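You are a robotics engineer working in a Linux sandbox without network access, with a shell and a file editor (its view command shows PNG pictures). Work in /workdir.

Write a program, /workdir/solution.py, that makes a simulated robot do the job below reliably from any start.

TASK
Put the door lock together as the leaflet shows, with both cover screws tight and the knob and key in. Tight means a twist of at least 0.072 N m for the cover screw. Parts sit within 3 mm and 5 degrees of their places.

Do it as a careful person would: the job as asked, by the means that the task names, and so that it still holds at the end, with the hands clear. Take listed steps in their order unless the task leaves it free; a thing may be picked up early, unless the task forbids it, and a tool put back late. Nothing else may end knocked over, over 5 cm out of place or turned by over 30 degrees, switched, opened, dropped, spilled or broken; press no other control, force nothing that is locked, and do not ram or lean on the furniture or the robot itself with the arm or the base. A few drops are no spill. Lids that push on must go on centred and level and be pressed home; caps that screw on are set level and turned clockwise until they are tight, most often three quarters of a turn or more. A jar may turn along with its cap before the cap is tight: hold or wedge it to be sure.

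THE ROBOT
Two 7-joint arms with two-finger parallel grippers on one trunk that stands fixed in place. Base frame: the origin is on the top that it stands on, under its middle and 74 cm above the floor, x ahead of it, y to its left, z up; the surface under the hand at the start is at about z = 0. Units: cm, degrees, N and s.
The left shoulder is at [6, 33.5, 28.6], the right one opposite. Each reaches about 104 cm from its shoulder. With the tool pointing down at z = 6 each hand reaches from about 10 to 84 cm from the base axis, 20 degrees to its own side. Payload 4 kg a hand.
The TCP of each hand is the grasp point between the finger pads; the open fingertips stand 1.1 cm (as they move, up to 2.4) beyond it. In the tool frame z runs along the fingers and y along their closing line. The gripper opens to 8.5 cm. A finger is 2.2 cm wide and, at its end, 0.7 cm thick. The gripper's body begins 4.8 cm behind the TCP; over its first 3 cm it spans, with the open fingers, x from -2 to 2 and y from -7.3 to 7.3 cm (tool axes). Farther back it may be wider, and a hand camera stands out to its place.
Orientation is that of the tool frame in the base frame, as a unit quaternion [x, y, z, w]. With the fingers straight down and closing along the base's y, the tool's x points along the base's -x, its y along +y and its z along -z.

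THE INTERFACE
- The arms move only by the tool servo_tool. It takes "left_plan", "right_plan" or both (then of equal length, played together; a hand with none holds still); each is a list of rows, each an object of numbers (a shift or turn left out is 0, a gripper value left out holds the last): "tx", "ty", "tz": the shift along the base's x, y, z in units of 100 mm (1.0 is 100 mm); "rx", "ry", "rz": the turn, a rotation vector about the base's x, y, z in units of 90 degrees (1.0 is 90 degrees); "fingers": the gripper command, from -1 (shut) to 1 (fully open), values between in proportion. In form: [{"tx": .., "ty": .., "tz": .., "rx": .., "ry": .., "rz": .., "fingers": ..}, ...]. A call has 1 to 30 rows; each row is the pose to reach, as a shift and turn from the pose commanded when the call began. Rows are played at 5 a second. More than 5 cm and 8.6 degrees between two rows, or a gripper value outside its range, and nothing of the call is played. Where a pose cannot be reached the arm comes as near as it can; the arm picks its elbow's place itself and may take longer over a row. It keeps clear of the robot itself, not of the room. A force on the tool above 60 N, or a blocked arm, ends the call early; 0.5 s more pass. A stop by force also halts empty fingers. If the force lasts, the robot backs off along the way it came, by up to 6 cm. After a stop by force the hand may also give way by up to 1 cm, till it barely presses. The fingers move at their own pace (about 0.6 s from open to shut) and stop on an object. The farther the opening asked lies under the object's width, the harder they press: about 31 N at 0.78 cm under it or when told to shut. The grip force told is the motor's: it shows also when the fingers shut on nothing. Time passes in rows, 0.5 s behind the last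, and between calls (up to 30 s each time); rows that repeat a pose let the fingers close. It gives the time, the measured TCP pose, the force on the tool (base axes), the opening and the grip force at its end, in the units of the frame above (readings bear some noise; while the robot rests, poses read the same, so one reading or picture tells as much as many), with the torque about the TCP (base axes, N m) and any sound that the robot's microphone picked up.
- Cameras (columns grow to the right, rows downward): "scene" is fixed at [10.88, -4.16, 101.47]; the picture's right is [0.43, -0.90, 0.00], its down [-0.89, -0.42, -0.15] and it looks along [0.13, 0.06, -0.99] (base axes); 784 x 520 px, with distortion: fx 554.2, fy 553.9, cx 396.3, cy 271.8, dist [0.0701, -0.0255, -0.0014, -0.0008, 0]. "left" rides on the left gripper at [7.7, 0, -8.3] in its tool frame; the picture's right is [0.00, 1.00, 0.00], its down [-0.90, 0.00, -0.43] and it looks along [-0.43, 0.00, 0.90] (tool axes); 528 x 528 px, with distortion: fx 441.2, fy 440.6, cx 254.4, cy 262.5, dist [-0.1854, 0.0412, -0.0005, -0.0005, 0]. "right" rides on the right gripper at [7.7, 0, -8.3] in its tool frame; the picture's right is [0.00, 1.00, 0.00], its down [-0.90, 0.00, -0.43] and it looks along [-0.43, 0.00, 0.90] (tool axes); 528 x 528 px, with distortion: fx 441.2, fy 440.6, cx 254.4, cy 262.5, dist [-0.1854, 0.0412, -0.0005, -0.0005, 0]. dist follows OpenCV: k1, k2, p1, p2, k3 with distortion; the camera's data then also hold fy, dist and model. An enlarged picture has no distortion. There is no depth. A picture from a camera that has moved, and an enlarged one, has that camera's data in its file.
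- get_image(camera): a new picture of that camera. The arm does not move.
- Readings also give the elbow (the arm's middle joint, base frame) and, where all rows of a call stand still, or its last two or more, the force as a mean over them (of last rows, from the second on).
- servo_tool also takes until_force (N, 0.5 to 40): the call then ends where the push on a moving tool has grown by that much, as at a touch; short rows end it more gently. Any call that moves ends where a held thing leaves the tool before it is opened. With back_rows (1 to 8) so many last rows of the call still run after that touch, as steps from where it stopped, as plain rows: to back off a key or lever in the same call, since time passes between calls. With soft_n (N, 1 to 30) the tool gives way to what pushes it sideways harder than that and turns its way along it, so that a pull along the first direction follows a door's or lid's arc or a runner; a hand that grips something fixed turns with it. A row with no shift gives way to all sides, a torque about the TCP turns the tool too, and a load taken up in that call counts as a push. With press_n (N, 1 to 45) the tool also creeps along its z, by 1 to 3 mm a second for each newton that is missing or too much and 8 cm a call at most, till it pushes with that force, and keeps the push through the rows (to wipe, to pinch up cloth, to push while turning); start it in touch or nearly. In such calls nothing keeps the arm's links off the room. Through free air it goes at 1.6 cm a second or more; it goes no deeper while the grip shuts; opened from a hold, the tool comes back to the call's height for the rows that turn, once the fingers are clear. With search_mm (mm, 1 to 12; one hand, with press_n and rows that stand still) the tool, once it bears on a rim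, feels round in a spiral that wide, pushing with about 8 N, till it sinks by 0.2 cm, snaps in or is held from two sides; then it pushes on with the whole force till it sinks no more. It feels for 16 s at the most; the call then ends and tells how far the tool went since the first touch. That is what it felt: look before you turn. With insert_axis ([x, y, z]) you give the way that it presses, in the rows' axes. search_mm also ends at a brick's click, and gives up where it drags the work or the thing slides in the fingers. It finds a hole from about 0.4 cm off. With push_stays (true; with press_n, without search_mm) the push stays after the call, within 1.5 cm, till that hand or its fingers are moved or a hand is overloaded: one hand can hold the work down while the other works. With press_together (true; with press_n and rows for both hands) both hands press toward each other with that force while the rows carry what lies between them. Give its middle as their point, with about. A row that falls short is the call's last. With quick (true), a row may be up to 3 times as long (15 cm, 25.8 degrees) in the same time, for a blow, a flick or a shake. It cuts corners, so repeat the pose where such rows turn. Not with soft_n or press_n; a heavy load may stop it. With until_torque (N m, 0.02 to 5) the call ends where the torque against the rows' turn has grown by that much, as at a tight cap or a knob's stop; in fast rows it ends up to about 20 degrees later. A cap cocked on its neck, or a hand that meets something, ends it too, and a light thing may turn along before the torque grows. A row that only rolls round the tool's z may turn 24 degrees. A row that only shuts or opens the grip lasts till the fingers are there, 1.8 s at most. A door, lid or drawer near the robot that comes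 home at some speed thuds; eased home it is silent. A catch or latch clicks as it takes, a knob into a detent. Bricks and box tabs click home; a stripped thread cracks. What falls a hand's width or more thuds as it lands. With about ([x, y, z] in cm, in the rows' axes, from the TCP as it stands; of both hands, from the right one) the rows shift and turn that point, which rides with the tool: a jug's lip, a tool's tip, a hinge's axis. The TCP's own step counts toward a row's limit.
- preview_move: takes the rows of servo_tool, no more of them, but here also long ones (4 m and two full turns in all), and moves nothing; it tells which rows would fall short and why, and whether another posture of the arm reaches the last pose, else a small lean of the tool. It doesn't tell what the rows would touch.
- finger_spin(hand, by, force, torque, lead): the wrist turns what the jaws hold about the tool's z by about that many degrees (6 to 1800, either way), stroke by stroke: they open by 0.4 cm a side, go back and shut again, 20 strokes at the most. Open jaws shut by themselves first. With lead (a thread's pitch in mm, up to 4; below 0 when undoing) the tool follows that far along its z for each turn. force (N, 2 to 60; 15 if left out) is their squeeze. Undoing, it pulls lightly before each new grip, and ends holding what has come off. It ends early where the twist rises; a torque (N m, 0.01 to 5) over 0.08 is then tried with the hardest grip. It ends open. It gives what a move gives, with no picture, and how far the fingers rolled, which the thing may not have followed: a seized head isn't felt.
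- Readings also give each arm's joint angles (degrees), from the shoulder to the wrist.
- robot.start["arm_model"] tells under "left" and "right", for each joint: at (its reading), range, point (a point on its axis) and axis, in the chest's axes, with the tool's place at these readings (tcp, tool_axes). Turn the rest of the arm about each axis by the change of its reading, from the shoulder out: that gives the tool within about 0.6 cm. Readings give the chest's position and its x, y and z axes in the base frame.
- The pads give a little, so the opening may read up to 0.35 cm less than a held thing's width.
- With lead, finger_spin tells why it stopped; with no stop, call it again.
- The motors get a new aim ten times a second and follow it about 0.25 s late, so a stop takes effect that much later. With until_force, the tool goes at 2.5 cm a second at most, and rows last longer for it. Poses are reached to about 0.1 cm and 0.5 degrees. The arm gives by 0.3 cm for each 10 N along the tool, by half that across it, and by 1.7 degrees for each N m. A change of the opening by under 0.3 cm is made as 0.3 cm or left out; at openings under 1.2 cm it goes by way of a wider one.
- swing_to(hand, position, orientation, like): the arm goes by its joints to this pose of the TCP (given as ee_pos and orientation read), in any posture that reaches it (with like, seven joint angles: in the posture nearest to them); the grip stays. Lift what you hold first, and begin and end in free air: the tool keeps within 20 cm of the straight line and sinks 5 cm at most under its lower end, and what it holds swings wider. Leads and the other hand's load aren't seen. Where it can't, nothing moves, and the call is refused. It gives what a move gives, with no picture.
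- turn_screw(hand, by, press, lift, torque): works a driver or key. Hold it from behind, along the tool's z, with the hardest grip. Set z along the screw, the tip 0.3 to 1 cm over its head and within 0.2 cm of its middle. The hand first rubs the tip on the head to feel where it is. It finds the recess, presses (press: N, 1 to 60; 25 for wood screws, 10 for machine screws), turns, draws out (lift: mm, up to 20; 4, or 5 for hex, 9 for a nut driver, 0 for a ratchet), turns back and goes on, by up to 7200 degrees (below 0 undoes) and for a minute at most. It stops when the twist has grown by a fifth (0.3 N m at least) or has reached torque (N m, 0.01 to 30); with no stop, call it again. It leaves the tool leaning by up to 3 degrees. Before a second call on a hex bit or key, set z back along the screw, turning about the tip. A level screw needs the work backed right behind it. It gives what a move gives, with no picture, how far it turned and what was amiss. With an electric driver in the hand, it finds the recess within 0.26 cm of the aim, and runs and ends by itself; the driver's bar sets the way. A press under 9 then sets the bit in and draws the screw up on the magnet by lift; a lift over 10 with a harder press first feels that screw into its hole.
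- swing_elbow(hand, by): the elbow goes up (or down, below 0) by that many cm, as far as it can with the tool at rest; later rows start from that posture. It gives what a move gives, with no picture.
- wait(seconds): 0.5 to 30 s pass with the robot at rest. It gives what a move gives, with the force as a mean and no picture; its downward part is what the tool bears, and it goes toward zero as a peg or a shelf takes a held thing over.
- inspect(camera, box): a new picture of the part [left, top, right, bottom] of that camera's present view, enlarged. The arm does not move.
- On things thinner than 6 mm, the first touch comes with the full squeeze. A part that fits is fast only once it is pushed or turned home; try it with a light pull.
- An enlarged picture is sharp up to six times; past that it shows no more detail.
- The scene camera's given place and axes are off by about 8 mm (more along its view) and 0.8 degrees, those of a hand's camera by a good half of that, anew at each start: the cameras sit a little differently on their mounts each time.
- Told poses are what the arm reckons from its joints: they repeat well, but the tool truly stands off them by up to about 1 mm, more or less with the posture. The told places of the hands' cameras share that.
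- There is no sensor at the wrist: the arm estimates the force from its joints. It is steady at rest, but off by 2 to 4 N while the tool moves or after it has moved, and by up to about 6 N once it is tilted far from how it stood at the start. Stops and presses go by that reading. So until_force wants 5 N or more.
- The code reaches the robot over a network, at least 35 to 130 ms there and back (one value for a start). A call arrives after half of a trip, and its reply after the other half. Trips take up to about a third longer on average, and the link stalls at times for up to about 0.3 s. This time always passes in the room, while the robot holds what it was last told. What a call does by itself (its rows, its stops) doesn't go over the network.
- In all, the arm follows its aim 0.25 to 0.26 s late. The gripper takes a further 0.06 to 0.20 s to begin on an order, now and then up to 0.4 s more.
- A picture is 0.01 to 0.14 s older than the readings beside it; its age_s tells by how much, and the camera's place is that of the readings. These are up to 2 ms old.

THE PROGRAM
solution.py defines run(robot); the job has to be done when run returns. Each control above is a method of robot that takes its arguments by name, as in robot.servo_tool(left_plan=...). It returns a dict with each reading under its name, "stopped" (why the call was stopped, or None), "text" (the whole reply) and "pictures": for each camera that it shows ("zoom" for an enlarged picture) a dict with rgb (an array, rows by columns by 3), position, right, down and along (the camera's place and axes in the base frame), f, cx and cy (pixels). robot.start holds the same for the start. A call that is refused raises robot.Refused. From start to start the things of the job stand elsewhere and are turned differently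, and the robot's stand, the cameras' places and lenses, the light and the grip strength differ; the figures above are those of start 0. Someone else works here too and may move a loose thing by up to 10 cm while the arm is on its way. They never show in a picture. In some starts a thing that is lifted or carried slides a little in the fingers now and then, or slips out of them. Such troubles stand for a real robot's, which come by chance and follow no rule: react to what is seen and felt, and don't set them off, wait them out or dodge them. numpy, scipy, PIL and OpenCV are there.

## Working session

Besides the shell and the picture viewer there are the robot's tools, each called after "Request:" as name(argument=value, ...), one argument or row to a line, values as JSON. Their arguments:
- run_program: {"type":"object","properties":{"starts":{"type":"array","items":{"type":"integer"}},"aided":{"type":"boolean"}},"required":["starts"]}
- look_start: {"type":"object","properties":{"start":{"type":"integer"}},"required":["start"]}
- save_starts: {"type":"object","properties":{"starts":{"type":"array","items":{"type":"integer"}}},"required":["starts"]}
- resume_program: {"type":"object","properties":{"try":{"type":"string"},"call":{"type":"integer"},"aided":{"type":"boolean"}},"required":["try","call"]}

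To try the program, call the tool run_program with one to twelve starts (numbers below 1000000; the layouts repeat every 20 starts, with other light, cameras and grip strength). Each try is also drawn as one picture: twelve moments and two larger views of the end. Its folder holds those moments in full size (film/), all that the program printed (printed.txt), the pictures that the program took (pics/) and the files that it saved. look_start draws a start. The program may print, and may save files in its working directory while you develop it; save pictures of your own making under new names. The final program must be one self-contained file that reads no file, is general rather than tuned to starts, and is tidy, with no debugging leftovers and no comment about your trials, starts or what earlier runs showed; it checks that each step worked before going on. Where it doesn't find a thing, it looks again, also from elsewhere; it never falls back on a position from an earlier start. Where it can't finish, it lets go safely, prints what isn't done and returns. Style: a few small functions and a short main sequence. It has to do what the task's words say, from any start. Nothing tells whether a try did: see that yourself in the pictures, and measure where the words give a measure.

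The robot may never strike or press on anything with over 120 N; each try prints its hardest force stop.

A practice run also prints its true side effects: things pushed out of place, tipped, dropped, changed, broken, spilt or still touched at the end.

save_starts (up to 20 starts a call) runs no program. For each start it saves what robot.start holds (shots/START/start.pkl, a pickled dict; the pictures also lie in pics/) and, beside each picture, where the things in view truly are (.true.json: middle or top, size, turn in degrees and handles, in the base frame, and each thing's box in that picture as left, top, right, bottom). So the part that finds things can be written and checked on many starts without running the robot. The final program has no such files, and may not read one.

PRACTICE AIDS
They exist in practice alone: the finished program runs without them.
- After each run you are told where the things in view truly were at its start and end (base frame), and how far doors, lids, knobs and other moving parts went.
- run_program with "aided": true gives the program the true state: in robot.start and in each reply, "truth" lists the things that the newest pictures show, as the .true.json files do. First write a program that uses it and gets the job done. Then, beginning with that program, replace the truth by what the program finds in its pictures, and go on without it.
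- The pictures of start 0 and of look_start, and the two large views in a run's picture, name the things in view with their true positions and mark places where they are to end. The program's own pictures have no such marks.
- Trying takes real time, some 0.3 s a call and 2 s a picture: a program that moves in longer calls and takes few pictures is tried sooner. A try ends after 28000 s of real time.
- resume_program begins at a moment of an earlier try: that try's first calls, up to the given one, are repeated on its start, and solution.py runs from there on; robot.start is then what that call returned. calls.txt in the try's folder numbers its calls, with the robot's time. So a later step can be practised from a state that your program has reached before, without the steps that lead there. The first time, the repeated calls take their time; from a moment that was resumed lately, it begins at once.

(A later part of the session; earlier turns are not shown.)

```bash
cd /workdir && ls && wc -l dev/[a-z]_*.py && cat build.sh && cat dev/a_geom.py dev/b_vision.py
```

```text
__pycache__
build.sh
dev
mont.py
pics
pk.py
rect.py
resume.txt
runs
shots
sm.py
solution.py
start0
tmp
vf.py
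  196 dev/a_geom.py
  235 dev/b_vision.py
  184 dev/c_shapes.py
  191 dev/d_arm.py
  137 dev/e_parts.py
  114 dev/f_bench.py
  205 dev/g_finding.py
  109 dev/h_handling.py
  172 dev/i_moves.py
  135 dev/j_steps.py
   25 dev/z_main.py
 1703 total
#!/bin/bash
# ./build.sh [files in dev to append]  (default: the final sequence)
cd /workdir/dev
if [ $# -eq 0 ]; then cat [a-y]_*.py z_main.py > ../solution.py; else cat [a-y]_*.py "$@" > ../solution.py; fi
python3 -m py_compile ../solution.py && wc -l ../solution.py
import contextlib
import copy
import dataclasses
import functools
import itertools
import re

import cv2
import numpy as np
from scipy.optimize import least_squares
from scipy.spatial import ConvexHull
from scipy.spatial.transform import Rotation


# ---------------------------------------------------------------- poses (4 x 4, cm and degrees)

def pose(at=(0, 0, 0), yaw=0.0, pitch=0.0, roll=0.0):
    angles = np.radians([yaw, pitch, roll])
    (cy, cp, cr), (sy, sp, sr) = np.cos(angles), np.sin(angles)
    return np.array([[cy * cp, cy * sp * sr - sy * cr, cy * sp * cr + sy * sr, at[0]],
                     [sy * cp, sy * sp * sr + cy * cr, sy * sp * cr - cy * sr, at[1]],
                     [-sp, cp * sr, cp * cr, at[2]], [0, 0, 0, 1]])


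def shift(x=0.0, y=0.0, z=0.0):
    out = np.eye(4)
    out[:3, 3] = x, y, z
    return out


def motion(six):
    """The pose made of a shift and a rotation vector."""
    out = shift(*six[:3])
    out[:3, :3] = cv2.Rodrigues(np.radians(np.asarray(six[3:6], float)))[0]
    return out


def as_six(frame):
    return np.r_[frame[:3, 3], Rotation.from_matrix(frame[:3, :3]).as_rotvec(degrees=True)]


def inv(frame):
    return np.linalg.inv(frame)


def carry(frame, points):
    return np.asarray(points, float) @ frame[:3, :3].T + frame[:3, 3]


def heading(vector):
    return np.degrees(np.arctan2(vector[1], vector[0]))


def raised(frame, height):
    return shift(z=height) @ frame


def tilt_of(frame):
    return np.degrees(np.arccos(np.clip(frame[2, 2], -1, 1)))


def wrap(angle, period=360.0):
    return (angle + period / 2) % period - period / 2


def norm(vector):
    return np.linalg.norm(vector, axis=-1)


# ---------------------------------------------------------------- shapes

def rectangle(x0, x1, y0, y1):
    return [(x0, y0), (x1, y0), (x1, y1), (x0, y1)]


def circle(x, y, radius, sides=24):
    turn = np.linspace(0, 2 * np.pi, sides, endpoint=False)
    return np.c_[x + radius * np.cos(turn), y + radius * np.sin(turn)]


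def level(corners, z):
    return np.c_[np.asarray(corners, float), np.full(len(corners), z)]


class Shape:
    """A rigid thing: the sharp edges and round bodies that a camera sees, and the convex solids that it fills."""

    def __init__(self, spacing):
        self.spacing = spacing
        self.lines, self.tubes = np.zeros((0, 6)), np.zeros((0, 7))
        self.balls, self.solids, self.skin = [], [], np.zeros((0, 3))

    @property
    def middle(self):
        return (self.skin.min(axis=0) + self.skin.max(axis=0)) / 2

    @property
    def radius(self):
        return norm(self.skin - self.middle).max()

    def count(self, length):
        return max(1, round(length / self.spacing))

    def along(self, start, end):
        """Rows of a point and the direction, spread evenly from start to end."""
        start, way = np.array(start, float), np.subtract(end, start)
        n = self.count(norm(way))
        return np.c_[start + np.outer((np.arange(n) + 0.5) / n, way), np.tile(way / norm(way), (n, 1))]

    def line(self, start, end):
        self.lines = np.r_[self.lines, self.along(start, end)]

    def path(self, corners, z):
        for start, end in itertools.pairwise(level(corners, z)):
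            self.line(start, end)

    def loop(self, corners, z):
        self.path([*corners, corners[0]], z)

    def ring(self, x, y, radius, z):
        self.loop(circle(x, y, radius / np.cos(np.pi / 24)), z)

    def solid(self, corners):
        hull = ConvexHull(corners)
        self.solids.append((np.unique(hull.equations.round(6), axis=0), hull.min_bound, hull.max_bound))
        pairs = {tuple(sorted(pair)) for face in hull.simplices for pair in itertools.combinations(face, 2)}
        points = np.concatenate([self.skin] + [np.linspace(a, b, 2 + int(norm(b - a) / max(self.spacing, 0.5)))
                                               for a, b in hull.points[list(pairs)]])
        self.skin = points[np.unique((points / np.clip(self.spacing, 0.3, 0.5)).round(), axis=0, return_index=True)[1]]

    def slab(self, corners, z0, z1):
        self.solid(np.r_[level(corners, z0), level(corners, z1)])

    def prism(self, corners, z0, z1, solid=True):
        self.loop(corners, z0)
        self.loop(corners, z1)
        for x, y in corners:
            self.line((x, y, z0), (x, y, z1))
        if solid:
            self.slab(corners, z0, z1)

    def tube(self, start, end, radius):
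        rows = self.along(start, end)
        self.tubes = np.r_[self.tubes, np.c_[rows, np.full(len(rows), radius)]]

    def post(self, x, y, radius, z0, z1, rims=()):
        self.tube((x, y, z0), (x, y, z1), radius)
        self.slab(circle(x, y, radius, 10), z0, z1)
        for z in rims:
            self.ring(x, y, radius, z)

    def ball(self, centre, radii):
        self.balls.append((np.array(centre, float), np.array(radii, float)))
        rings = [level(circle(0, 0, np.cos(up), 10), np.sin(up)) for up in np.radians([-75, -35, 0, 35, 75])]
        self.solid(centre + np.concatenate(rings) * radii)

    def all_edges(self, eye):
        """Points and directions of the sharp edges and of the round bodies' outlines from an eye, hidden or not."""
        rows = [self.lines]
        centre, axis, radius = self.tubes[:, :3], self.tubes[:, 3:6], self.tubes[:, 6:]
        side = np.cross(axis, eye - centre)
        far = np.maximum(norm(side)[:, None], radius)
        for sign in (-1, 1):
            out = radius / far * np.cross(side, axis) + sign * np.sqrt(1 - (radius / far) ** 2) * side
            rows.append(np.c_[centre + radius / far * out, axis])
        for centre, radii in self.balls:
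            toward = (eye - centre) / radii
            first = np.cross(toward, (0.6, 0.8, 0.0))
            axes = np.array([first, np.cross(toward, first)])
            axes *= np.sqrt(1 - norm(toward) ** -2) / norm(axes)[:, None]
            rim = circle(0, 0, 1, 100)
            rows.append(np.c_[centre + radii * (toward / (toward @ toward) + rim @ axes),
                              (rim[:, ::-1] * (-1, 1)) @ axes * radii / radii.max()])
        rows = np.concatenate(rows)
        return rows[:, :3], rows[:, 3:]

    def solids_near(self, points, margin):
        low, high = points.min(axis=0, initial=1e6) - margin, points.max(axis=0, initial=-1e6) + margin
        return [planes for planes, start, end in self.solids if (start < high).all() and (end > low).all()]

    def hides(self, points, eye, margin=-0.015):
        """Which of the points lie behind one of the solids."""
        hidden = np.zeros(len(points), bool)
        for planes in self.solids_near(np.r_[points, [eye]], margin):
            outside = points @ planes[:, :3].T + planes[:, 3] - margin
            rate = (eye - points) @ planes[:, :3].T
            cut = -outside / np.where(np.abs(rate) < 1e-9, 1e-9, rate)
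            enter = np.where(rate < -1e-9, cut, 0).max(axis=1)
            leave = np.where(rate >= -1e-9, cut, 1).min(axis=1)
            hidden |= np.maximum(enter, 0) < np.minimum(leave, 1)
        return hidden

    def distance(self, points, limit):
        """How near the points come to the solids, told up to the limit."""
        return min([limit] + [(points @ planes[:, :3].T + planes[:, 3]).max(axis=1).min()
                              for planes in self.solids_near(points, limit)])


# ---------------------------------------------------------------- seeing

def in_sight(points, eye, screens, shape):
    """The numbers of those points (base frame) of a shape that no other of the screens hides from the eye."""
    keep = np.arange(len(points))
    for screen, place, margin in screens:
        if screen is not shape:
            keep = keep[~screen.hides(carry(inv(place), points[keep]), carry(inv(place), eye), margin)]
    return keep


class View:
    """One picture, with its camera and the things known to stand in the way."""

    def __init__(self, picture, mount=np.eye(4), screens=()):
        self.picture, self.mount, self.screens = picture, mount, list(screens)
        self.told = np.eye(4)
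        self.told[:3] = np.c_[picture["right"], picture["down"], picture["along"], picture["position"]]
        self.focal = np.array([picture["f"], picture.get("fy", picture["f"])])
        self.centre = np.array([picture["cx"], picture["cy"]])
        self.lens = picture.get("dist")
        self.rgb = picture["rgb"]
        self.size = np.array(self.rgb.shape[1::-1])
        smooth = cv2.GaussianBlur(self.rgb.astype(np.float32), (0, 0), 0.9)
        self.slopes = [cv2.Sobel(smooth, cv2.CV_32F, *d, ksize=3, scale=1 / 8) for d in ((1, 0), (0, 1))]
        self.noise = float(np.median(norm(self.slopes[0])))
        self.by_direction = None

    @property
    def camera(self):
        return self.told @ self.mount

    def turned_by(self, frame):
        """The same picture in a world that is moved by this frame and has nothing in the way."""
        other = copy.copy(self)
        other.told, other.screens = frame @ self.told, []
        return other

    def ignore_known_edges(self):
        """Wipes the edges of the things that are known to be there from what later searches go by."""
        unknown = np.ones(self.rgb.shape[:2], np.uint8)
        for shape, place, _ in self.screens:
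            radius = round(0.16 * self.scale(place[:3, 3]))
            for pixel in self.edges(shape, place)[1].round().astype(int).tolist():
                cv2.circle(unknown, pixel, radius, 0, -1)
        self.by_direction = [strength * unknown for strength in self.direction_maps()]

    def pixels(self, points, frame=np.eye(4)):
        return self.project(carry(inv(self.camera) @ frame, points))

    def project(self, points):
        flat = points[..., :2] / np.maximum(points[..., 2:], 0.1)
        if self.lens is not None:
            k1, k2, p1, p2, _ = self.lens
            x, y = flat[..., 0], flat[..., 1]
            r2 = np.minimum(x * x + y * y, 1.2)
            grow = 1 + k1 * r2 + k2 * r2 * r2
            flat = np.stack([x * grow + 2 * p1 * x * y + p2 * (r2 + 2 * x * x),
                             y * grow + 2 * p2 * x * y + p1 * (r2 + 2 * y * y)], axis=-1)
        return flat * self.focal + self.centre

    def scale(self, point):
        """Pixels to a cm at this point."""
        return self.focal[0] / max(carry(inv(self.camera), point)[2], 1.0)

    def shows(self, pixels, border=3):
        return ((pixels > border) & (pixels < self.size - 1 - border)).all(axis=-1)

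    def edges(self, shape, frame, whole=False):
        """The shape's visible edge points (own frame), their pixels, their normals and their numbers."""
        eye = carry(inv(frame), self.camera[:3, 3])
        points, tangents = shape.all_edges(eye)
        at = self.pixels(points, frame)
        along = self.pixels(points + 0.01 * tangents, frame) - at
        keep = np.flatnonzero((whole | self.shows(at)) & (norm(along) > 0.003 * self.scale(frame[:3, 3])))
        keep = keep[~shape.hides(points[keep], eye)]
        if not whole:
            keep = keep[in_sight(carry(frame, points[keep]), self.camera[:3, 3], self.screens, shape)]
        along = along[keep] / norm(along[keep])[:, None]
        return points[keep], at[keep], np.c_[-along[:, 1], along[:, 0]], keep

    def strength(self, slope):
        slope = np.maximum(slope - 1.5 * self.noise, 0)
        return slope / (slope + 4.0)

    def nearest_edges(self, at, normals, reach):
        """For each pixel the offset along its normal to the best edge within reach, and that edge's strength."""
        if not len(at):
            return np.zeros(0), np.zeros(0)
        offsets = np.arange(-np.ceil(reach) - 1, np.ceil(reach) + 1.1, 0.5)
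        grid = (at[:, None] + offsets[:, None] * normals[:, None]).astype(np.float32)
        gx, gy = (cv2.remap(g, grid, None, cv2.INTER_CUBIC) for g in self.slopes)
        nx, ny = normals[:, 0, None, None], normals[:, 1, None, None]
        across, along = norm(gx * nx + gy * ny), norm(gy * nx - gx * ny)
        left, middle, right = across[:, :-2], across[:, 1:-1], across[:, 2:]
        worth = self.strength(middle - 1.5 * along[:, 1:-1]) * (middle >= left) * (middle > right)
        best = (worth * np.exp(-1.5 * (offsets[1:-1] / reach) ** 2)).argmax(axis=1)
        left, middle, right, worth = (a[np.arange(len(at)), best] for a in (left, middle, right, worth))
        fine = np.clip(0.25 * (right - left) / np.maximum(2 * middle - left - right, 1e-6), -0.25, 0.25)
        return offsets[1 + best] + fine, worth

    def direction_maps(self):
        """Edge strength in each of twelve directions."""
        if self.by_direction is None:
            gx, gy = self.slopes
            xx, xy, yy = (gx * gx).sum(2), (gx * gy).sum(2), (gy * gy).sum(2)
            double = np.arctan2(2 * xy, xx - yy)
            strength = self.strength(np.sqrt(np.hypot(xx - yy, 2 * xy)))
            self.by_direction = [strength * np.exp(4 * (np.cos(double - k * np.pi / 6) - 1)).astype(np.float32)
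                                 for k in range(12)]
        return self.by_direction


def balance(normals):
    """Weights for edge points that keep the most common direction from outvoting the others."""
    double = (normals @ (1, 1j)) ** 2
    weights = np.exp(3 * np.outer(double, double[::len(double) // 60 + 1].conj()).real).sum(axis=1) ** -0.6
    return weights / weights.sum()


def level_grid(middle, cells, cell):
    steps = cell * np.arange(-cells, cells + 1)
    return np.stack(np.broadcast_arrays(middle[0] + steps[:, None], middle[1] + steps, middle[2]), axis=-1)


def edge_scores(shape, view, frames, cells, cell):
    """How well the picture's edges fit the shape at each of the frames, for each level shift."""
    middle, eye = carry(frames[0], shape.middle), view.camera[:3, 3]
    outlines = [view.edges(shape, frame, whole=cells * cell > 3) for frame in frames]
    scores = np.zeros((len(frames), 2 * cells + 1, 2 * cells + 1), np.float32)
    if min(len(points) for points, *_ in outlines) < 8:
        return scores
    middle[2], patterns = np.median(carry(frames[0], outlines[0][0])[:, 2]), []
    for frame, (points, _, normals, _) in zip(frames, outlines):
        some = np.linspace(0, len(points) - 1, min(len(points), 120)).astype(int)
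        rays = carry(frame, points[some]) - eye
        flat = np.clip((eye - middle + rays * (middle[2] - eye[2]) / np.minimum(rays[:, 2:], -0.1))[:, :2], -20, 20)
        patterns.append(((flat / cell).round().astype(int), normals[some]))
    rim = max(np.abs(spots).max() for spots, _ in patterns)
    grid = view.pixels(level_grid(middle, cells + rim, cell)).astype(np.float32)
    spread = np.ones((2 * round(0.6 * cell * view.scale(middle)) + 1,) * 2, np.uint8)
    maps = np.array([cv2.remap(cv2.dilate(m, spread), grid, None, cv2.INTER_LINEAR) for m in view.direction_maps()])
    maps -= 0.8 * maps.mean(axis=0)
    for score, (spots, normals) in zip(scores, patterns):
        ways = (heading(normals.T) / 15).round().astype(int) % 12
        for (i, j), way, weight in zip(spots + rim, ways, np.float32(balance(normals))):
            score += weight * maps[way, i:i + len(score), j:j + len(score)]
    return scores


def colour_scores(shape, view, frames, cells, cell):
    """How well a small steel shape stands out from the ground at each of the frames, for each level shift."""
    middle, eye, rim = carry(frames[0], shape.middle), view.camera[:3, 3], int((shape.radius + 0.6) / cell)
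    pixels, patch = view.pixels(level_grid(middle, cells + rim, cell)), level_grid(middle, rim, cell)
    sharp = cv2.blur(view.rgb, (max(1, round(cell * view.scale(middle))) | 1,) * 2)
    rgb = cv2.remap(sharp, pixels.astype(np.float32), None, cv2.INTER_LINEAR, borderMode=cv2.BORDER_REPLICATE)
    light = rgb.mean(axis=2, keepdims=True) + 15
    tint = np.uint8(np.dstack([rgb / light * 100, 8 * np.log(light)]).clip(0, 255))
    odd = norm(np.float32(tint) - cv2.medianBlur(tint, round(2 / cell) | 1)) ** 2
    grey = np.clip((60 - (np.float32(tint[..., 0]) - tint[..., 2])) / 25, 0, 1)
    odd, scores = grey * odd / (odd + 60), []
    for frame in frames:
        inside, close, around = (shape.hides(carry(inv(frame), patch.reshape(-1, 3)), carry(inv(frame), eye), margin)
                                 .reshape(patch.shape[:2]) for margin in (-0.03, 0.1, 0.5))
        ring = around & ~close
        scores.append(cv2.filter2D(odd, -1, np.float32(inside / inside.sum() - 1.3 * ring / ring.sum())))
    return (np.array(scores) * view.shows(pixels))[:, rim:-rim, rim:-rim]


def search(shape, view, start, radius, turns, cell, count=1, scoring=edge_scores):
    """The best places of a shape when it is shifted level from start and turned about its middle: (score, pose)."""
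    middle, cells = carry(start, shape.middle), int(np.ceil(radius / cell))
    frames = [pose(middle, turn) @ shift(*-middle) @ start for turn in turns]
    scores, found, gap = scoring(shape, view, frames, cells, cell), [], round(1 / cell)
    for _ in range(count):
        k, i, j = np.unravel_index(scores.argmax(), scores.shape)
        found.append((scores[k, i, j], shift(cell * (i - cells), cell * (j - cells)) @ frames[k]))
        scores[:, max(0, i - gap):i + gap + 1, max(0, j - gap):j + gap + 1] = -1
    return found


def refine(shape, view, frame, doubt, reach=0.2, pivot=None):
    """Moves a shape onto the edges in the picture; doubt is the spread to expect of its shift and turn about the
    pivot. Returns the pose and the share of the visible edges that it meets."""
    pivot = shift(*carry(frame, shape.middle)) if pivot is None else pivot
    from_pivot, values, doubt = inv(pivot) @ frame, np.zeros(6), np.array(doubt, float)
    scale = view.scale(pivot[:3, 3])
    for span in np.maximum(np.geomspace(reach, 0.03, 9) * scale, 1.5):
        frame, *nudged = (pivot @ motion(values + nudge) @ from_pivot for nudge in 1e-3 * np.eye(7, 6, -1))
        points, at, normals, _ = view.edges(shape, frame)
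        if len(points) < 12:
            return frame, 0.0
        offsets, worth = view.nearest_edges(at, normals, span)
        rates = 1e3 * np.array([((view.pixels(points, other) - at) * normals).sum(axis=1) for other in nudged])
        weights = balance(normals)
        pull = rates * 60 * weights * worth / (1 + (offsets / (0.35 * span)) ** 2) ** 2 / (0.33 * span) ** 2
        values += np.linalg.solve(pull @ rates.T + np.diag(doubt ** -2), pull @ offsets - values / doubt ** 2)
    met = (worth > 0.2) & (np.abs(offsets) < max(0.04 * scale, 1.0))
    return pivot @ motion(values) @ from_pivot, weights[met].sum() * min(1, len(points) / max(25, 0.12 * len(shape.lines)))


def best_fit(fits):
    return max(fits, key=lambda fit: fit[1])


def locate(shape, view, starts, radius, turns, doubt):
    """Searches around each of the starts and refines what it finds: the best pose and its share."""
    cell = min(0.1, shape.radius / 25)
    found = [search(shape, view, start, radius, turns, cell)[0][1] for start in starts]
    return best_fit(refine(shape, view, frame, doubt, max(2 * cell, 0.1)) for frame in found)


def locate_face_on(shape, view, frame, radius, turns, doubt):
    """Like locate, but searches across the line of sight and turns about it; the doubt is in the camera's axes."""
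    upright = pose(roll=180) @ inv(view.camera)
    view = view.turned_by(upright)
    found, share = best_fit(locate(shape, view, [upright @ frame], radius, [turn], doubt) for turn in turns)
    return inv(upright) @ found, share


def rock(shape, view, fit, doubt):
    """Tries to better a poor fit with the shape tipped each way, and nearer to or farther from the camera."""
    for size in (1.0, 0.5):
        frame, share = fit
        if not 0.25 < share < 0.75:
            break
        middle = carry(frame, shape.middle)
        ray = (middle - view.camera[:3, 3]) / norm(middle - view.camera[:3, 3])
        starts = [shift(*(middle + size * depth * ray)) @ motion([0, 0, 0, *(size * tip @ frame[:3, :2].T)])
                  @ shift(*-middle) @ frame
                  for depth, tip in itertools.product((-0.8, 0, 0.8), 12 * np.r_[np.eye(2), -np.eye(2), [(0, 0)]])]
        fit = best_fit([fit, locate(shape, view, starts, 0.8, [0], doubt)])
    return fit
```

```bash
cd /workdir && cat dev/c_shapes.py dev/d_arm.py dev/e_parts.py
```

```text
# ---------------------------------------------------------------- the lock (z up; the bolts come out toward +y)

FLOOR, RIM, PIN_TOP, PLATE = 0.4, 2.3, 2.9, 0.25
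PIVOT, CORNER_PIN, HUB, KEYHOLE = (-2.4, 0.0), (4.2, -6.2), (2.4, -2.7), (0.3, 1.8)
SCREW_HOLES = [(0.0, 4.5), (-3.0, -5.8)]
BOARD_TOP = 1.0
DRIVER_HOME = shift(13, -25, 0.6)


def case_shape():
    shape = Shape(0.25)
    wall = [(-5.5, -7.5), (5.5, -7.5), (5.5, 7.5), (3.38, 7.5), (3.38, 7.21), (5.21, 7.21), (5.21, -7.21),
            (-5.21, -7.21), (-5.21, 7.21), (-3.78, 7.21), (-3.78, 7.5), (-5.5, 7.5)]
    shape.loop(wall, RIM)
    shape.path(wall[3:11], FLOOR)
    for x, y in wall:
        shape.line((x, y, FLOOR), (x, y, RIM))
    shape.prism(rectangle(-1.03, 1.43, 7.21, 7.5), FLOOR, RIM)
    for sides in [(-5.5, -5.21, -7.5, 7.5), (5.21, 5.5, -7.5, 7.5), (-5.5, 5.5, -7.5, -7.21),
                  (-5.5, -3.78, 7.21, 7.5), (3.38, 5.5, 7.21, 7.5)]:
        shape.slab(rectangle(*sides), 0, RIM)
    shape.slab(rectangle(-5.5, 5.5, -7.5, 7.5), 0, FLOOR)
    shape.ring(*HUB, 0.76, FLOOR)
    shape.ring(*KEYHOLE, 0.38, FLOOR)
    for hole in SCREW_HOLES:
        shape.post(*hole, 0.59, FLOOR, RIM, rims=[RIM])
        shape.ring(*hole, 0.265, RIM)
    for pin in (PIVOT, CORNER_PIN):
        shape.post(*pin, 0.25, FLOOR, PIN_TOP - 0.1)
        shape.ring(*pin, 0.155, PIN_TOP)
    for x in (1.42, 2.87):
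        shape.prism(rectangle(x, x + 0.51, 2.95, 3.7), FLOOR, 1.65)
    return shape


def bolt_shape():
    shape = Shape(0.15)
    shape.prism(rectangle(-0.99, 0.99, -0.99, 6.3), 0, 0.3)
    shape.prism(rectangle(-1.29, 1.29, 6.3, 9.2), 0, 1.68)
    shape.ring(0, 0, 0.325, 0.3)
    shape.post(0, 3, 0.2, 0.3, 1.5, rims=[1.5])
    return shape


def lever_shape():
    shape = Shape(0.12)
    side = np.r_[circle(0.364, -0.5, 0.4), [(1.1, 1.4)], circle(0.7, 3.8, 0.4)]
    corners = np.r_[side, side * (-1, 1)]
    outline = corners[ConvexHull(corners).vertices]
    shape.loop(outline, 0)
    shape.loop(outline, 0.3)
    shape.slab(outline, 0, 0.3)
    shape.ring(0, 0, 0.3, 0.3)
    shape.loop(rectangle(-0.5, 0.5, 2.4, 3.6), 0.3)
    return shape


def follower_shape():
    shape = Shape(0.08)
    shape.post(0, 0, 0.7, 0, 0.35, rims=[0])
    shape.post(0, 0, 0.9, 0.35, 2.15, rims=[0.35, 2.15])
    shape.post(0, 0, 0.7, 2.15, 2.45, rims=[2.15, 2.45])
    shape.loop(rectangle(-0.435, 0.435, -0.435, 0.435), 2.45)
    for x in (-1.16, 0.66):
        shape.prism(rectangle(x, x + 0.5, -0.94, -0.31), 0.35, 1.05)
    return shape


def latch_shape():
    shape = Shape(0.15)
    shape.prism(rectangle(-1.86, 1.86, -2.37, 2.37), 0, 0.98, solid=False)
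    shape.prism(rectangle(-1.34, 1.34, -1.82, 1.82), 0, 0.98, solid=False)
    for sides in [(-1.86, -1.34, -2.37, 2.37), (1.34, 1.86, -2.37, 2.37),
                  (-1.86, 1.86, -2.37, -1.82), (-1.86, 1.86, 1.82, 2.37)]:
        shape.slab(rectangle(*sides), 0, 0.98)
    shape.tube((0, 2.37, 0.62), (0, 5.6, 0.62), 0.34)
    shape.slab(rectangle(-0.23, 0.23, 2.37, 5.7), 0.39, 0.85)
    shape.slab(rectangle(-0.5, 0.5, 5.8, 8.2), 0.1, 1.15)
    shape.prism([(-0.85, 8.2), (0.85, 8.2), (0.85, 9.56), (-0.56, 11), (-0.85, 11)], 0, 1.7)
    return shape


def cover_shape():
    shape = Shape(0.2)
    shape.prism(rectangle(-5.5, 5.5, -7.5, 7.5), 0, PLATE)
    for hole in (*SCREW_HOLES, PIVOT, CORNER_PIN):
        shape.ring(*hole, 0.3, PLATE)
    shape.post(*HUB, 1.29, PLATE, 1.37, rims=[PLATE, 1.37])
    shape.ring(*HUB, 0.73, 1.37)
    x, y = KEYHOLE
    shape.loop([*np.roll(circle(x, y, 0.345), 9, axis=0)[:19], (x - 1.18, y + 0.21), (x - 1.18, y - 0.21)], PLATE)
    return shape


def screw_shape():
    shape = Shape(0.06)
    shape.ring(0, 0, 0.165, 0)
    shape.post(0, 0, 0.235, 0.125, 1.8, rims=[0.125])
    shape.post(0, 0, 0.425, 1.8, 2.1, rims=[1.8])
    shape.ring(0, 0, 0.36, 2.2)
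    shape.slab(circle(0, 0, 0.36, 10), 2.1, 2.2)
    shape.slab(circle(0, 0, 0.165, 10), 0, 0.125)
    return shape


def knob_shape():
    shape = Shape(0.12)
    shape.prism(rectangle(-0.4, 0.4, -0.4, 0.4), 0, 3.26)
    shape.post(0, 0, 1.1, 3.26, 3.6, rims=[3.26])
    shape.slab(circle(0, 0, 0.8, 10), 3.6, 4.4)
    shape.ball((0, 0, 6), (2.4, 2.4, 1.7))
    return shape


def spindle_shape():
    """The end of the knob's square spindle, as far as the hand that holds the knob sees it."""
    shape, corners = Shape(0.04), rectangle(-0.4, 0.4, -0.4, 0.4)
    shape.loop(corners, 0)
    for x, y in corners:
        shape.line((x, y, 0), (x, y, 1))
    shape.slab(corners, 0, 1.5)
    return shape


def key_shape():
    shape = Shape(0.1)
    shape.post(0, 0, 0.3, 0, 4.9, rims=[0])
    shape.post(0, 0, 0.46, 2.5, 2.8, rims=[2.5, 2.8])
    bow = [(x, 0, z) for x, z in circle(0, 6.05, 1.05)]
    for start, end in itertools.pairwise(bow + bow[:1]):
        shape.tube(start, end, 0.21)
        shape.solid(np.r_[np.add(start, 0.18 * np.eye(3)), np.subtract(end, 0.18 * np.eye(3))])
    return shape


def driver_shape():
    """The electric driver, with the tip of its bit at the origin."""
    shape = Shape(0.2)
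    corners = rectangle(-1.42, 1.42, -1.42, 1.42)
    for corner, following in itertools.pairwise(corners + corners[:1]):
        shape.tube((*corner, 11.85), (*corner, 21.32), 0.68)
        for z in (11.85, 21.32):
            shape.tube((*corner, z), (*following, z), 0.68)
    waist = rectangle(-2.07, 2.07, -1.42, 1.42) + rectangle(-1.42, 1.42, -2.07, 2.07)
    shape.solid(np.r_[level(corners, 11.25), level(waist, 11.85), level(waist, 21.32), level(corners, 21.98)])
    shape.loop(rectangle(-0.52, 0.52, -0.125, 0.125), 22)
    shape.loop(rectangle(-0.125, 0.125, -0.52, 0.52), 22)
    shape.post(0, 0, 1.4, 8.6, 11.2)
    shape.loop(rectangle(-3.05, 2.1, -0.39, 0.39), 9.8)
    shape.slab(rectangle(-3.05, 2.1, -0.39, 0.39), 9.8, 10.6)
    shape.post(0, 0, 0.3, 0.6, 8.6, rims=[0.6])
    shape.slab(circle(0, 0, 0.1, 4), 0, 0.6)
    return shape


def board_shape():
    """The table and the board around the case, with its chocks, rests and holders and the spare screwdriver."""
    shape = Shape(1.5)
    blocks = [(-13.5, 18.5, -42, 42, 0), (-6.75, -5.55, -4, 4, 1), (5.55, 6.75, -4, 4, 1), (-3, 3, -8.75, -7.55, 1),
              (-0.7, 1.1, 7.55, 8.75, 1), (11.5, 15.5, -6.5, -2.5, 3.5), (11.85, 15.06, 2.5, 5.5, 2.7),
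              (9.5, 16.5, -30.25, -19.75, 7), (3.9, 6.1, -19.1, -16.9, 1.26), (3.9, 6.1, -14.6, -12.4, 1.26),
              (-11, -1, -26.5, -12.5, 1.2), (6.1, 6.9, 18.6, 19.4, 0.7), (-11.5, 0, -36.7, -33.3, 3.2),
              (0, 10.2, -35.4, -34.6, 1.6), (-40, 40, -60, 60, -1)]
    blocks += [(x - 0.6, x + 0.6, 29.9, 35.5, 0.8) for x in (-8, -1.8, 4.4)]
    for *sides, top in blocks:
        shape.slab(rectangle(*sides), -3, top)
    return shape


def leaflet_shape():
    """The room that the leaflet on its stand may take up behind the board."""
    shape = Shape(1.5)
    shape.solid(np.r_[level(rectangle(19.7, 40, -23, 23), -1), level(rectangle(38, 40, -23, 23), 26)])
    return shape


def stand_shape():
    """The robot's camera post and the feet of its arms."""
    shape = Shape(1.5)
    for x, y in ((0, 0), (6, 33.5), (6, -33.5)):
        shape.slab(circle(x, y, 5.5, 10), 0, 30)
    return shape


# ---------------------------------------------------------------- the arms

DOWN = pose(pitch=180)
FULL_OPENING, HIGH = 8.5, 32.0
UPPER_ARM, FOREARM, WRIST = 42.1, 31.4, 31.0
EASY_ANGLES = np.array([0, 35, 0, 80, 0, 60, 0])
EASY_SPANS = np.array([150, 50, 150, 61, 115, 52, 155])


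def fingertip(opening):
    """How far the fingertips stand beyond the TCP."""
    return np.sqrt(32.5 - (opening / 2 - 0.6) ** 2) - 3.28


@functools.cache
def gripper_shape(opening, with_wrist=True):
    shape, tip = Shape(0.5), fingertip(opening)
    for side in (-1, 1):
        inner = side * opening / 2
        shape.slab(rectangle(-1.1, 1.1, inner, inner + side * 0.7), tip - 3.75, tip)
        shape.slab(rectangle(-1.1, 1.1, inner + side * 0.7, inner + side * 1.3), tip - 3.75, tip - 0.6)
        shape.solid(np.r_[level(rectangle(-1.4, 1.4, inner, inner + side * 1.6), tip - 3.6),
                          level(rectangle(-2, 2, inner, inner + side * 3.1), tip - 5.5),
                          level(rectangle(-2, 2, side * 2, side * 7.3), -7.8)])
    shape.spacing = 1.5
    shape.slab(rectangle(-2, 2, -4.3, 4.3), -9, -4.8)
    if with_wrist:
        shape.slab(rectangle(-5.2, 10, -2, 2), -11, -7.5)
        shape.slab(rectangle(0, 7.5, -4.5, 4.5), -16, -13)
        shape.slab(circle(0, 0, 4.4, 10), -WRIST, -7.8)
        shape.solid(np.r_[level(circle(0, 0, 5, 10), 8 - WRIST), level(circle(0, 0, 10, 10), -WRIST),
                          level(circle(0, 0, 6, 10), -8 - WRIST)])
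    return shape


def yaw_and_lean(tool):
    """An orientation as a turn about the vertical from DOWN and a lean (rotation vector) on top of that."""
    _, _, z, w = Rotation.from_matrix((tool @ DOWN)[:3, :3]).as_quat()
    yaw = np.degrees(2 * np.arctan2(z, w))
    return yaw, as_six(pose(yaw=-yaw) @ tool @ DOWN)[3:]


class Dropped(Exception):
    """The thing in a hand has left it."""


class Hand:
    """One arm with its gripper and camera."""

    def __init__(self, robot, side):
        self.robot, self.side, self.reading = robot, side, robot.start
        arm = robot.start["arm_model"][side]
        self.shoulder = np.add(robot.start["chest position"], arm["point"][1])
        self.sign = 1 if side == "left" else -1
        self.lens = View(robot.start["pictures"][side])
        self.told_mount = inv(self.pose) @ self.lens.told
        self.mount, self.case_pose, self.load, self.hold = np.eye(4), None, None, None

    def read(self, name):
        return np.array(self.reading[f"{self.side}_{name}"], float)

    @property
    def pose(self):
        out = shift(*self.read("ee_pos"))
        out[:3, :3] = Rotation.from_quat(self.read("orientation")).as_matrix()
        return out

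    @property
    def opening(self):
        return float(self.read("grip_width"))

    @property
    def eye(self):
        """The camera's pose in the tool frame."""
        return self.told_mount @ self.mount

    def posture(self, tool):
        """The joint angles for a pose of the tool, with the elbow straight up."""
        span = carry(tool, (0, 0, -WRIST)) - self.shoulder
        reach, sign = norm(span), self.sign
        bend = np.arccos(np.clip((reach ** 2 - UPPER_ARM ** 2 - FOREARM ** 2) / (2 * UPPER_ARM * FOREARM), -1, 1))
        lean = np.arccos(span[2] / reach) - np.arctan2(FOREARM * np.sin(bend), UPPER_ARM + FOREARM * np.cos(bend))
        lean, bend = np.degrees([lean, bend])
        wrist = pose(yaw=heading(span), pitch=lean + bend).T @ tool
        return np.array([-sign * heading(span), lean, 0, bend, sign * heading(wrist[:, 2]), tilt_of(wrist),
                         -sign * heading(wrist[2])])

    def strains(self, poses):
        """How far each joint goes from its easy angle at these poses; past 1 it is close to its limit."""
        return (np.abs([self.posture(tool) - EASY_ANGLES for tool in poses]) / EASY_SPANS).max(axis=0)

    def way(self, start, end, step=3.0):
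        """Poses a row apart from start to end, in an arc around the shoulder, turning the way that the wrist can."""
        ends = []
        for tool in (start, end):
            out, (yaw, lean) = tool[:3, 3] - self.shoulder, yaw_and_lean(tool)
            ends.append(np.r_[norm(out[:2]), heading(out), out[2], yaw, lean])
        change = ends[1] - ends[0]
        change[3] = wrap(change[3])
        turns = [change[3]] if abs(change[3]) < 10 else [change[3], change[3] - 360 * np.sign(change[3])]
        ways = []
        for change[3] in turns:
            length = norm([change[0], np.radians(change[1]) * max(ends[0][0], ends[1][0]), change[2]])
            count = int(max(length / step, norm(change[3:]) / min(2.5 * step, 7.5))) + 1
            ways.append([shift(*self.shoulder) @ pose(yaw=bearing) @ pose((radius, 0, z), yaw - bearing)
                         @ motion([0, 0, 0, *lean]) @ DOWN
                         for radius, bearing, z, yaw, *lean in np.linspace(ends[0], ends[0] + change, count + 1)[1:]])
        return min(ways, key=lambda poses: np.maximum(self.strains(poses), 0.8).sum() + 0.001 * len(poses))

    def rows(self, poses, base, opening=None):
        rows = []
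        for tool in poses:
            values = np.r_[(tool - base)[:3, 3] / 10, as_six(tool @ inv(base))[3:] / 90]
            rows.append(dict(zip(("tx", "ty", "tz", "rx", "ry", "rz"), values.tolist())))
            if opening is not None:
                rows[-1]["fingers"] = float(np.clip(2 * opening / FULL_OPENING - 1, -1, 1))
        return {f"{self.side}_plan": rows}

    def play(self, poses, opening=None, **options):
        """Runs through the poses and tells whether nothing stopped the arm."""
        base = self.pose
        for first in range(0, len(poses), 22):
            batch = poses[first:first + 22]
            self.reading = self.robot.servo_tool(**self.rows(batch, base, opening), **options)
            if self.load and not self.hold.fits(self.opening):
                raise Dropped(f"the {self.load.name} has slipped out of the hand")
            if self.reading["stopped"]:
                return False
            base = batch[-1]
        return True

    def can_follow(self, poses):
        """Whether the arm can keep to these poses, or nearly."""
        text = self.robot.preview_move(**self.rows(poses[::-(len(poses) // 25 + 1)][::-1], self.pose))["text"]
        return all(float(cm) < 1.5 for cm in re.findall(r"short by ([\d.]+) cm", text))

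    def move(self, target, step=3.0, opening=None, **options):
        return self.play(self.way(self.pose, target, step), opening, **options)

    def swing_above(self, target):
        """Goes by the joints, if they can, to an easy pose high above the target, with the elbow upright."""
        if self.pose[2, 3] < HIGH - 1:
            self.move(raised(self.pose, HIGH - self.pose[2, 3]))
        inward = (self.shoulder - target[:3, 3]) * (1, 1, 0)
        above = min((shift(*share * inward) @ raised(target, max(0, HIGH - target[2, 3])) for share in (0, 0.1, 0.2, 0.3)),
                    key=lambda tool: max(self.strains([tool]).max(), 0.95))
        with contextlib.suppress(self.robot.Refused):
            self.reading = self.robot.swing_to(hand=self.side, position=above[:3, 3].tolist(),
                                               orientation=Rotation.from_matrix(above[:3, :3]).as_quat().tolist(),
                                               like=self.posture(above).tolist())

    def is_at(self, target):
        off = as_six(inv(target) @ self.pose)
        return norm(off[:3]) < 0.5 and norm(off[3:]) < 3

    def creep(self, targets, force=6.0):
        """Goes slowly through the targets and tells whether it got there without meeting anything."""
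        legs = itertools.pairwise([self.pose, *targets])
        return self.play([tool for start, end in legs for tool in self.way(start, end, 0.25)], until_force=force)

    def feel_in(self):
        """Feels around for the way in under the load, and presses the load down till it sinks no more."""
        self.play([self.pose] * 3, press_n=8, search_mm=2, insert_axis=[0.0, 0.0, -1.0])

    def set_opening(self, opening):
        self.play([self.pose], opening)

    def run_driver(self):
        """Runs the driver in the hand on the screw under its tip and tells whether it ended with the screw tight."""
        self.reading = self.robot.turn_screw(hand=self.side, by=3600, press=10, lift=4, torque=0.12)
        return "twist has grown" in (self.reading["stopped"] or "")

    def aiming_at(self, point, distance, yaw, pitch=0.0):
        """The tool's pose that has the point in the middle of the camera's view."""
        turned = pose(yaw=yaw, pitch=pitch) @ DOWN
        return shift(*(point - carry(turned @ self.eye, (0, 0, distance)))) @ turned

    def picture(self, points=None, margin=0.0):
        """A picture from the hand's camera, enlarged around the points (base frame) if there are any."""
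        if points is None:
            return self.robot.get_image(camera=self.side)["pictures"][self.side]
        in_camera = carry(inv(self.pose @ self.eye), points)
        pixels = np.clip(self.lens.project(in_camera), 0, self.lens.size)
        low, high = pixels.min(axis=0), pixels.max(axis=0)
        rim = margin * self.lens.focal[0] / max(in_camera[:, 2].mean(), 5)
        half = np.clip((high - low).max() / 2 + rim, 44, self.lens.size.min() / 2)
        middle = np.clip((low + high) / 2, half, self.lens.size - half)
        box = np.r_[middle - half, middle + half].round().astype(int).tolist()
        return self.robot.inspect(camera=self.side, box=box)["pictures"]["zoom"]


# ---------------------------------------------------------------- the things on the table

class Thing:
    """Something on the table. Its pose, where known, is kept relative to its holder: the case or a hand."""

    def __init__(self, name, shape):
        self.name, self.shape = name, shape
        self.holder, self.frame = None, None
        self.fringe = -0.08

    @property
    def pose(self):
        return self.frame if self.holder is None or self.frame is None else self.holder.pose @ self.frame

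    @pose.setter
    def pose(self, frame):
        self.frame = frame if self.holder is None or frame is None else inv(self.holder.pose) @ frame

    def hand_to(self, holder):
        frame, self.holder = self.pose, holder
        self.pose = frame

    @property
    def middle(self):
        return carry(self.pose, self.shape.middle)

    @property
    def skin(self):
        return carry(self.pose, self.shape.skin)


def on_its_side(frame):
    return tilt_of(frame) > 40


@dataclasses.dataclass
class Hold:
    """A way to grip a part. The pads go to the pinch point, where it is width wide, with their tips depth below it
    and their middle off it by off_centre. The yaws count from the part's x axis, and the hand tilts with the part;
    or they count from another axis, which has to lie level, and the hand stays plumb. For a low hold the fingertips
    feel for the ground. A rough hold serves only to move the part to a better place."""
    pinch: tuple
    width: float
    depth: float
    yaws: tuple = (90, 270)
    leans: tuple = (0, 10, -10, 20, -20, 30, -30)
    axis: int = 0
    off_centre: float = 0.0
    low: bool = False
    rough: bool = False

    def suits(self, frame):
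        return (not on_its_side(frame), abs(frame[2, 1]) < 0.2, on_its_side(frame))[self.axis]

    def fits(self, opening):
        return opening > 0.12 and (self.rough or -0.6 < opening - self.width < 0.3)

    def headings(self, frame):
        return heading(frame[:, self.axis]) + np.array(self.yaws)

    def tool(self, frame, yaw, lean):
        """The tool's pose on the part lying at frame, at the possible yaw nearest to the given one."""
        yaw = min(self.headings(frame), key=lambda other: abs(wrap(other - yaw)))
        base = pose(carry(frame, self.pinch), yaw) if self.axis else frame @ pose(self.pinch, yaw - heading(frame[:, 0]))
        sin, cos = np.sin(np.radians(abs(lean))), np.cos(np.radians(lean))
        from_corner = min(1.1, self.depth / (sin + cos if self.low and lean else max(2.5 * sin, 0.01)))
        from_tip = (self.depth - from_corner * sin) / cos
        return base @ pose(pitch=lean) @ DOWN @ shift(np.sign(lean) * (1.1 - from_corner) + self.off_centre, 0,
                                                      from_tip - fingertip(self.width))


class Part(Thing):
    """A thing to be handled. It looks the same after a turn by period. seat is its place in the lock and home its
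    holder (both in the case's frame); rests are the ways it may lie on the board, the usual one first. It is let go
    drop above its seat, comes there through the offsets in way_in, and may be off by play (level, in height)."""

    def __init__(self, name, shape, seat, holds, period=360, home=None, rests=(np.eye(4),), drop=0.0, way_in=(),
                 play=(0.25, 0.3)):
        super().__init__(name, shape)
        self.seat, self.holds, self.period, self.home, self.rests = seat, holds, period, home, list(rests)
        self.drop, self.way_in, self.play = drop, way_in, play
        self.tiny, self.flat = shape.radius < 1.3, np.ptp(shape.skin[:, 2]) < shape.radius
        self.hides_lock = self.flat and shape.radius > 8
        self.fringe = self.fringe if self.flat else 0.35
        self.missed = []

    def goals(self):
        """The poses (case frame) in which it may be let go over its seat."""
        return [self.seat @ pose((0, 0, self.drop), turn) for turn in range(0, 360, self.period)]

    def turns(self, frame, cell, span=360):
        """Level turns, close enough together for a search in cells of this size."""
        span = min(span, 360 if on_its_side(frame) else self.period)
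        radius = norm(((self.shape.skin - self.shape.middle) @ frame[:3, :3].T)[:, :2]).max()
        return np.linspace(-span / 2, span / 2, 1 + 2 * int(np.ceil(np.radians(span) * radius / (4 * cell))))


def lock_parts():
    """The parts in the leaflet's order, and the driver."""
    all_round, along = range(0, 360, 20), (0, 180)
    on_side = functools.partial(Hold, yaws=along, axis=2)
    by_the_ends = [Hold((0, 1.65, 0.15), 5.1, depth, leans=[0], axis=1, off_centre=off, rough=True)
                   for depth in (0.45, 0.05, -0.2) for off in (0, -0.6, 0.6)]
    parts = [Part("dead bolt", bolt_shape(), shift(*PIVOT, FLOOR),
                  [Hold((0, 8.95, 1.24), 2.58, 0.44),
                   *(Hold((0, y, 0.15), 1.98, 0.14, leans=[0], low=True, rough=True) for y in (4.9, 0.8))])]
    parts += [Part(f"lever {n}", lever_shape(), shift(*PIVOT, FLOOR + 0.1 + 0.3 * n),
                   [Hold((0, 2.3, 0.15), 2.2, 0.42), Hold((0, 2.3, 0.15), 2.2, 0.14, leans=[0], low=True),
                    Hold((0, 1.65, 0.15), 5.1, 0.14, along, leans=[0], low=True, rough=True), *by_the_ends],
                   home=shift(x, 31.05, 0.8), drop=0.33) for n, x in enumerate((4.4, -1.8, -8), 1)]
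    parts += [Part("follower", follower_shape(), shift(*HUB, 0.05),
                   [Hold((0, 0, 1.7), 1.8, 0.5, all_round), on_side((0, 0, 1.65), 1.8, 0.6, rough=True)],
                   rests=[np.eye(4), *(pose((0, 0, 0.93), pitch=90) @ pose(yaw=roll) for roll in (-26, 90, 206))]),
              Part("latch", latch_shape(), shift(HUB[0], -1.96, FLOOR),
                   [Hold((0, 3.65, 0.62), 0.68, 0.35), Hold((0, 0.8, 0.7), 3.72, 0.35, rough=True),
                    Hold((0, 8.8, 1.2), 1.7, 0.6, rough=True)],
                   way_in=[(0.15, -0.8, 1.5), (0.05, -0.1, 1.5), (0, 0, 1.4)]),
              Part("cover", cover_shape(), shift(z=RIM),
                   [Hold((*HUB, 0.85), 2.58, 0.45, (heading(HUB) + 90, heading(HUB) + 270))],
                   home=shift(-6, -19.5, 1.2))]
    parts += [Part(f"screw {n}", screw_shape(), shift(*hole, 1.2),
                   [on_side((0, 0, 1.96), 0.9, 0.43, low=True),
                    on_side((0, 0, 1.96), 1.2, 0.43, yaws=(25, 155, 205, 335), low=True, rough=True),
                    on_side((0, 0, 1.1), 2.2, 0.33, yaws=(70, 90, 110, 250, 270, 290), low=True, rough=True)],
                   period=20, rests=[pose((0, 0, 0.21), pitch=82.7)], drop=0.85, play=(0.5, 0.9))
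              for n, hole in enumerate(SCREW_HOLES, 1)]
    parts += [Part("knob", knob_shape(), shift(*HUB, 0.45),
                   [Hold((0, 0, 6), 4.8, 1.4, all_round), on_side((0, 0, 6), 4.8, 1.3)], period=90,
                   home=shift(13.5, -4.5, 0.3), rests=[np.eye(4), pose((0, 0, 0.38), pitch=71)]),
              Part("key", key_shape(), shift(*KEYHOLE, 0.05),
                   [Hold((0, 0, 6.05), 0.42, 1.0, along), on_side((0, 0, 6.05), 2.52, 0.2, low=True)],
                   home=shift(13.7, 4, 0.2), rests=[pose((0, 0, 0.6), roll=side * 94) for side in (1, -1)]),
              Part("driver", driver_shape(), DRIVER_HOME, [Hold((0, 0, 20.2), 4.2, 1.7, [180], leans=[0])],
                   home=DRIVER_HOME)]
    return {part.name: part for part in parts}
```

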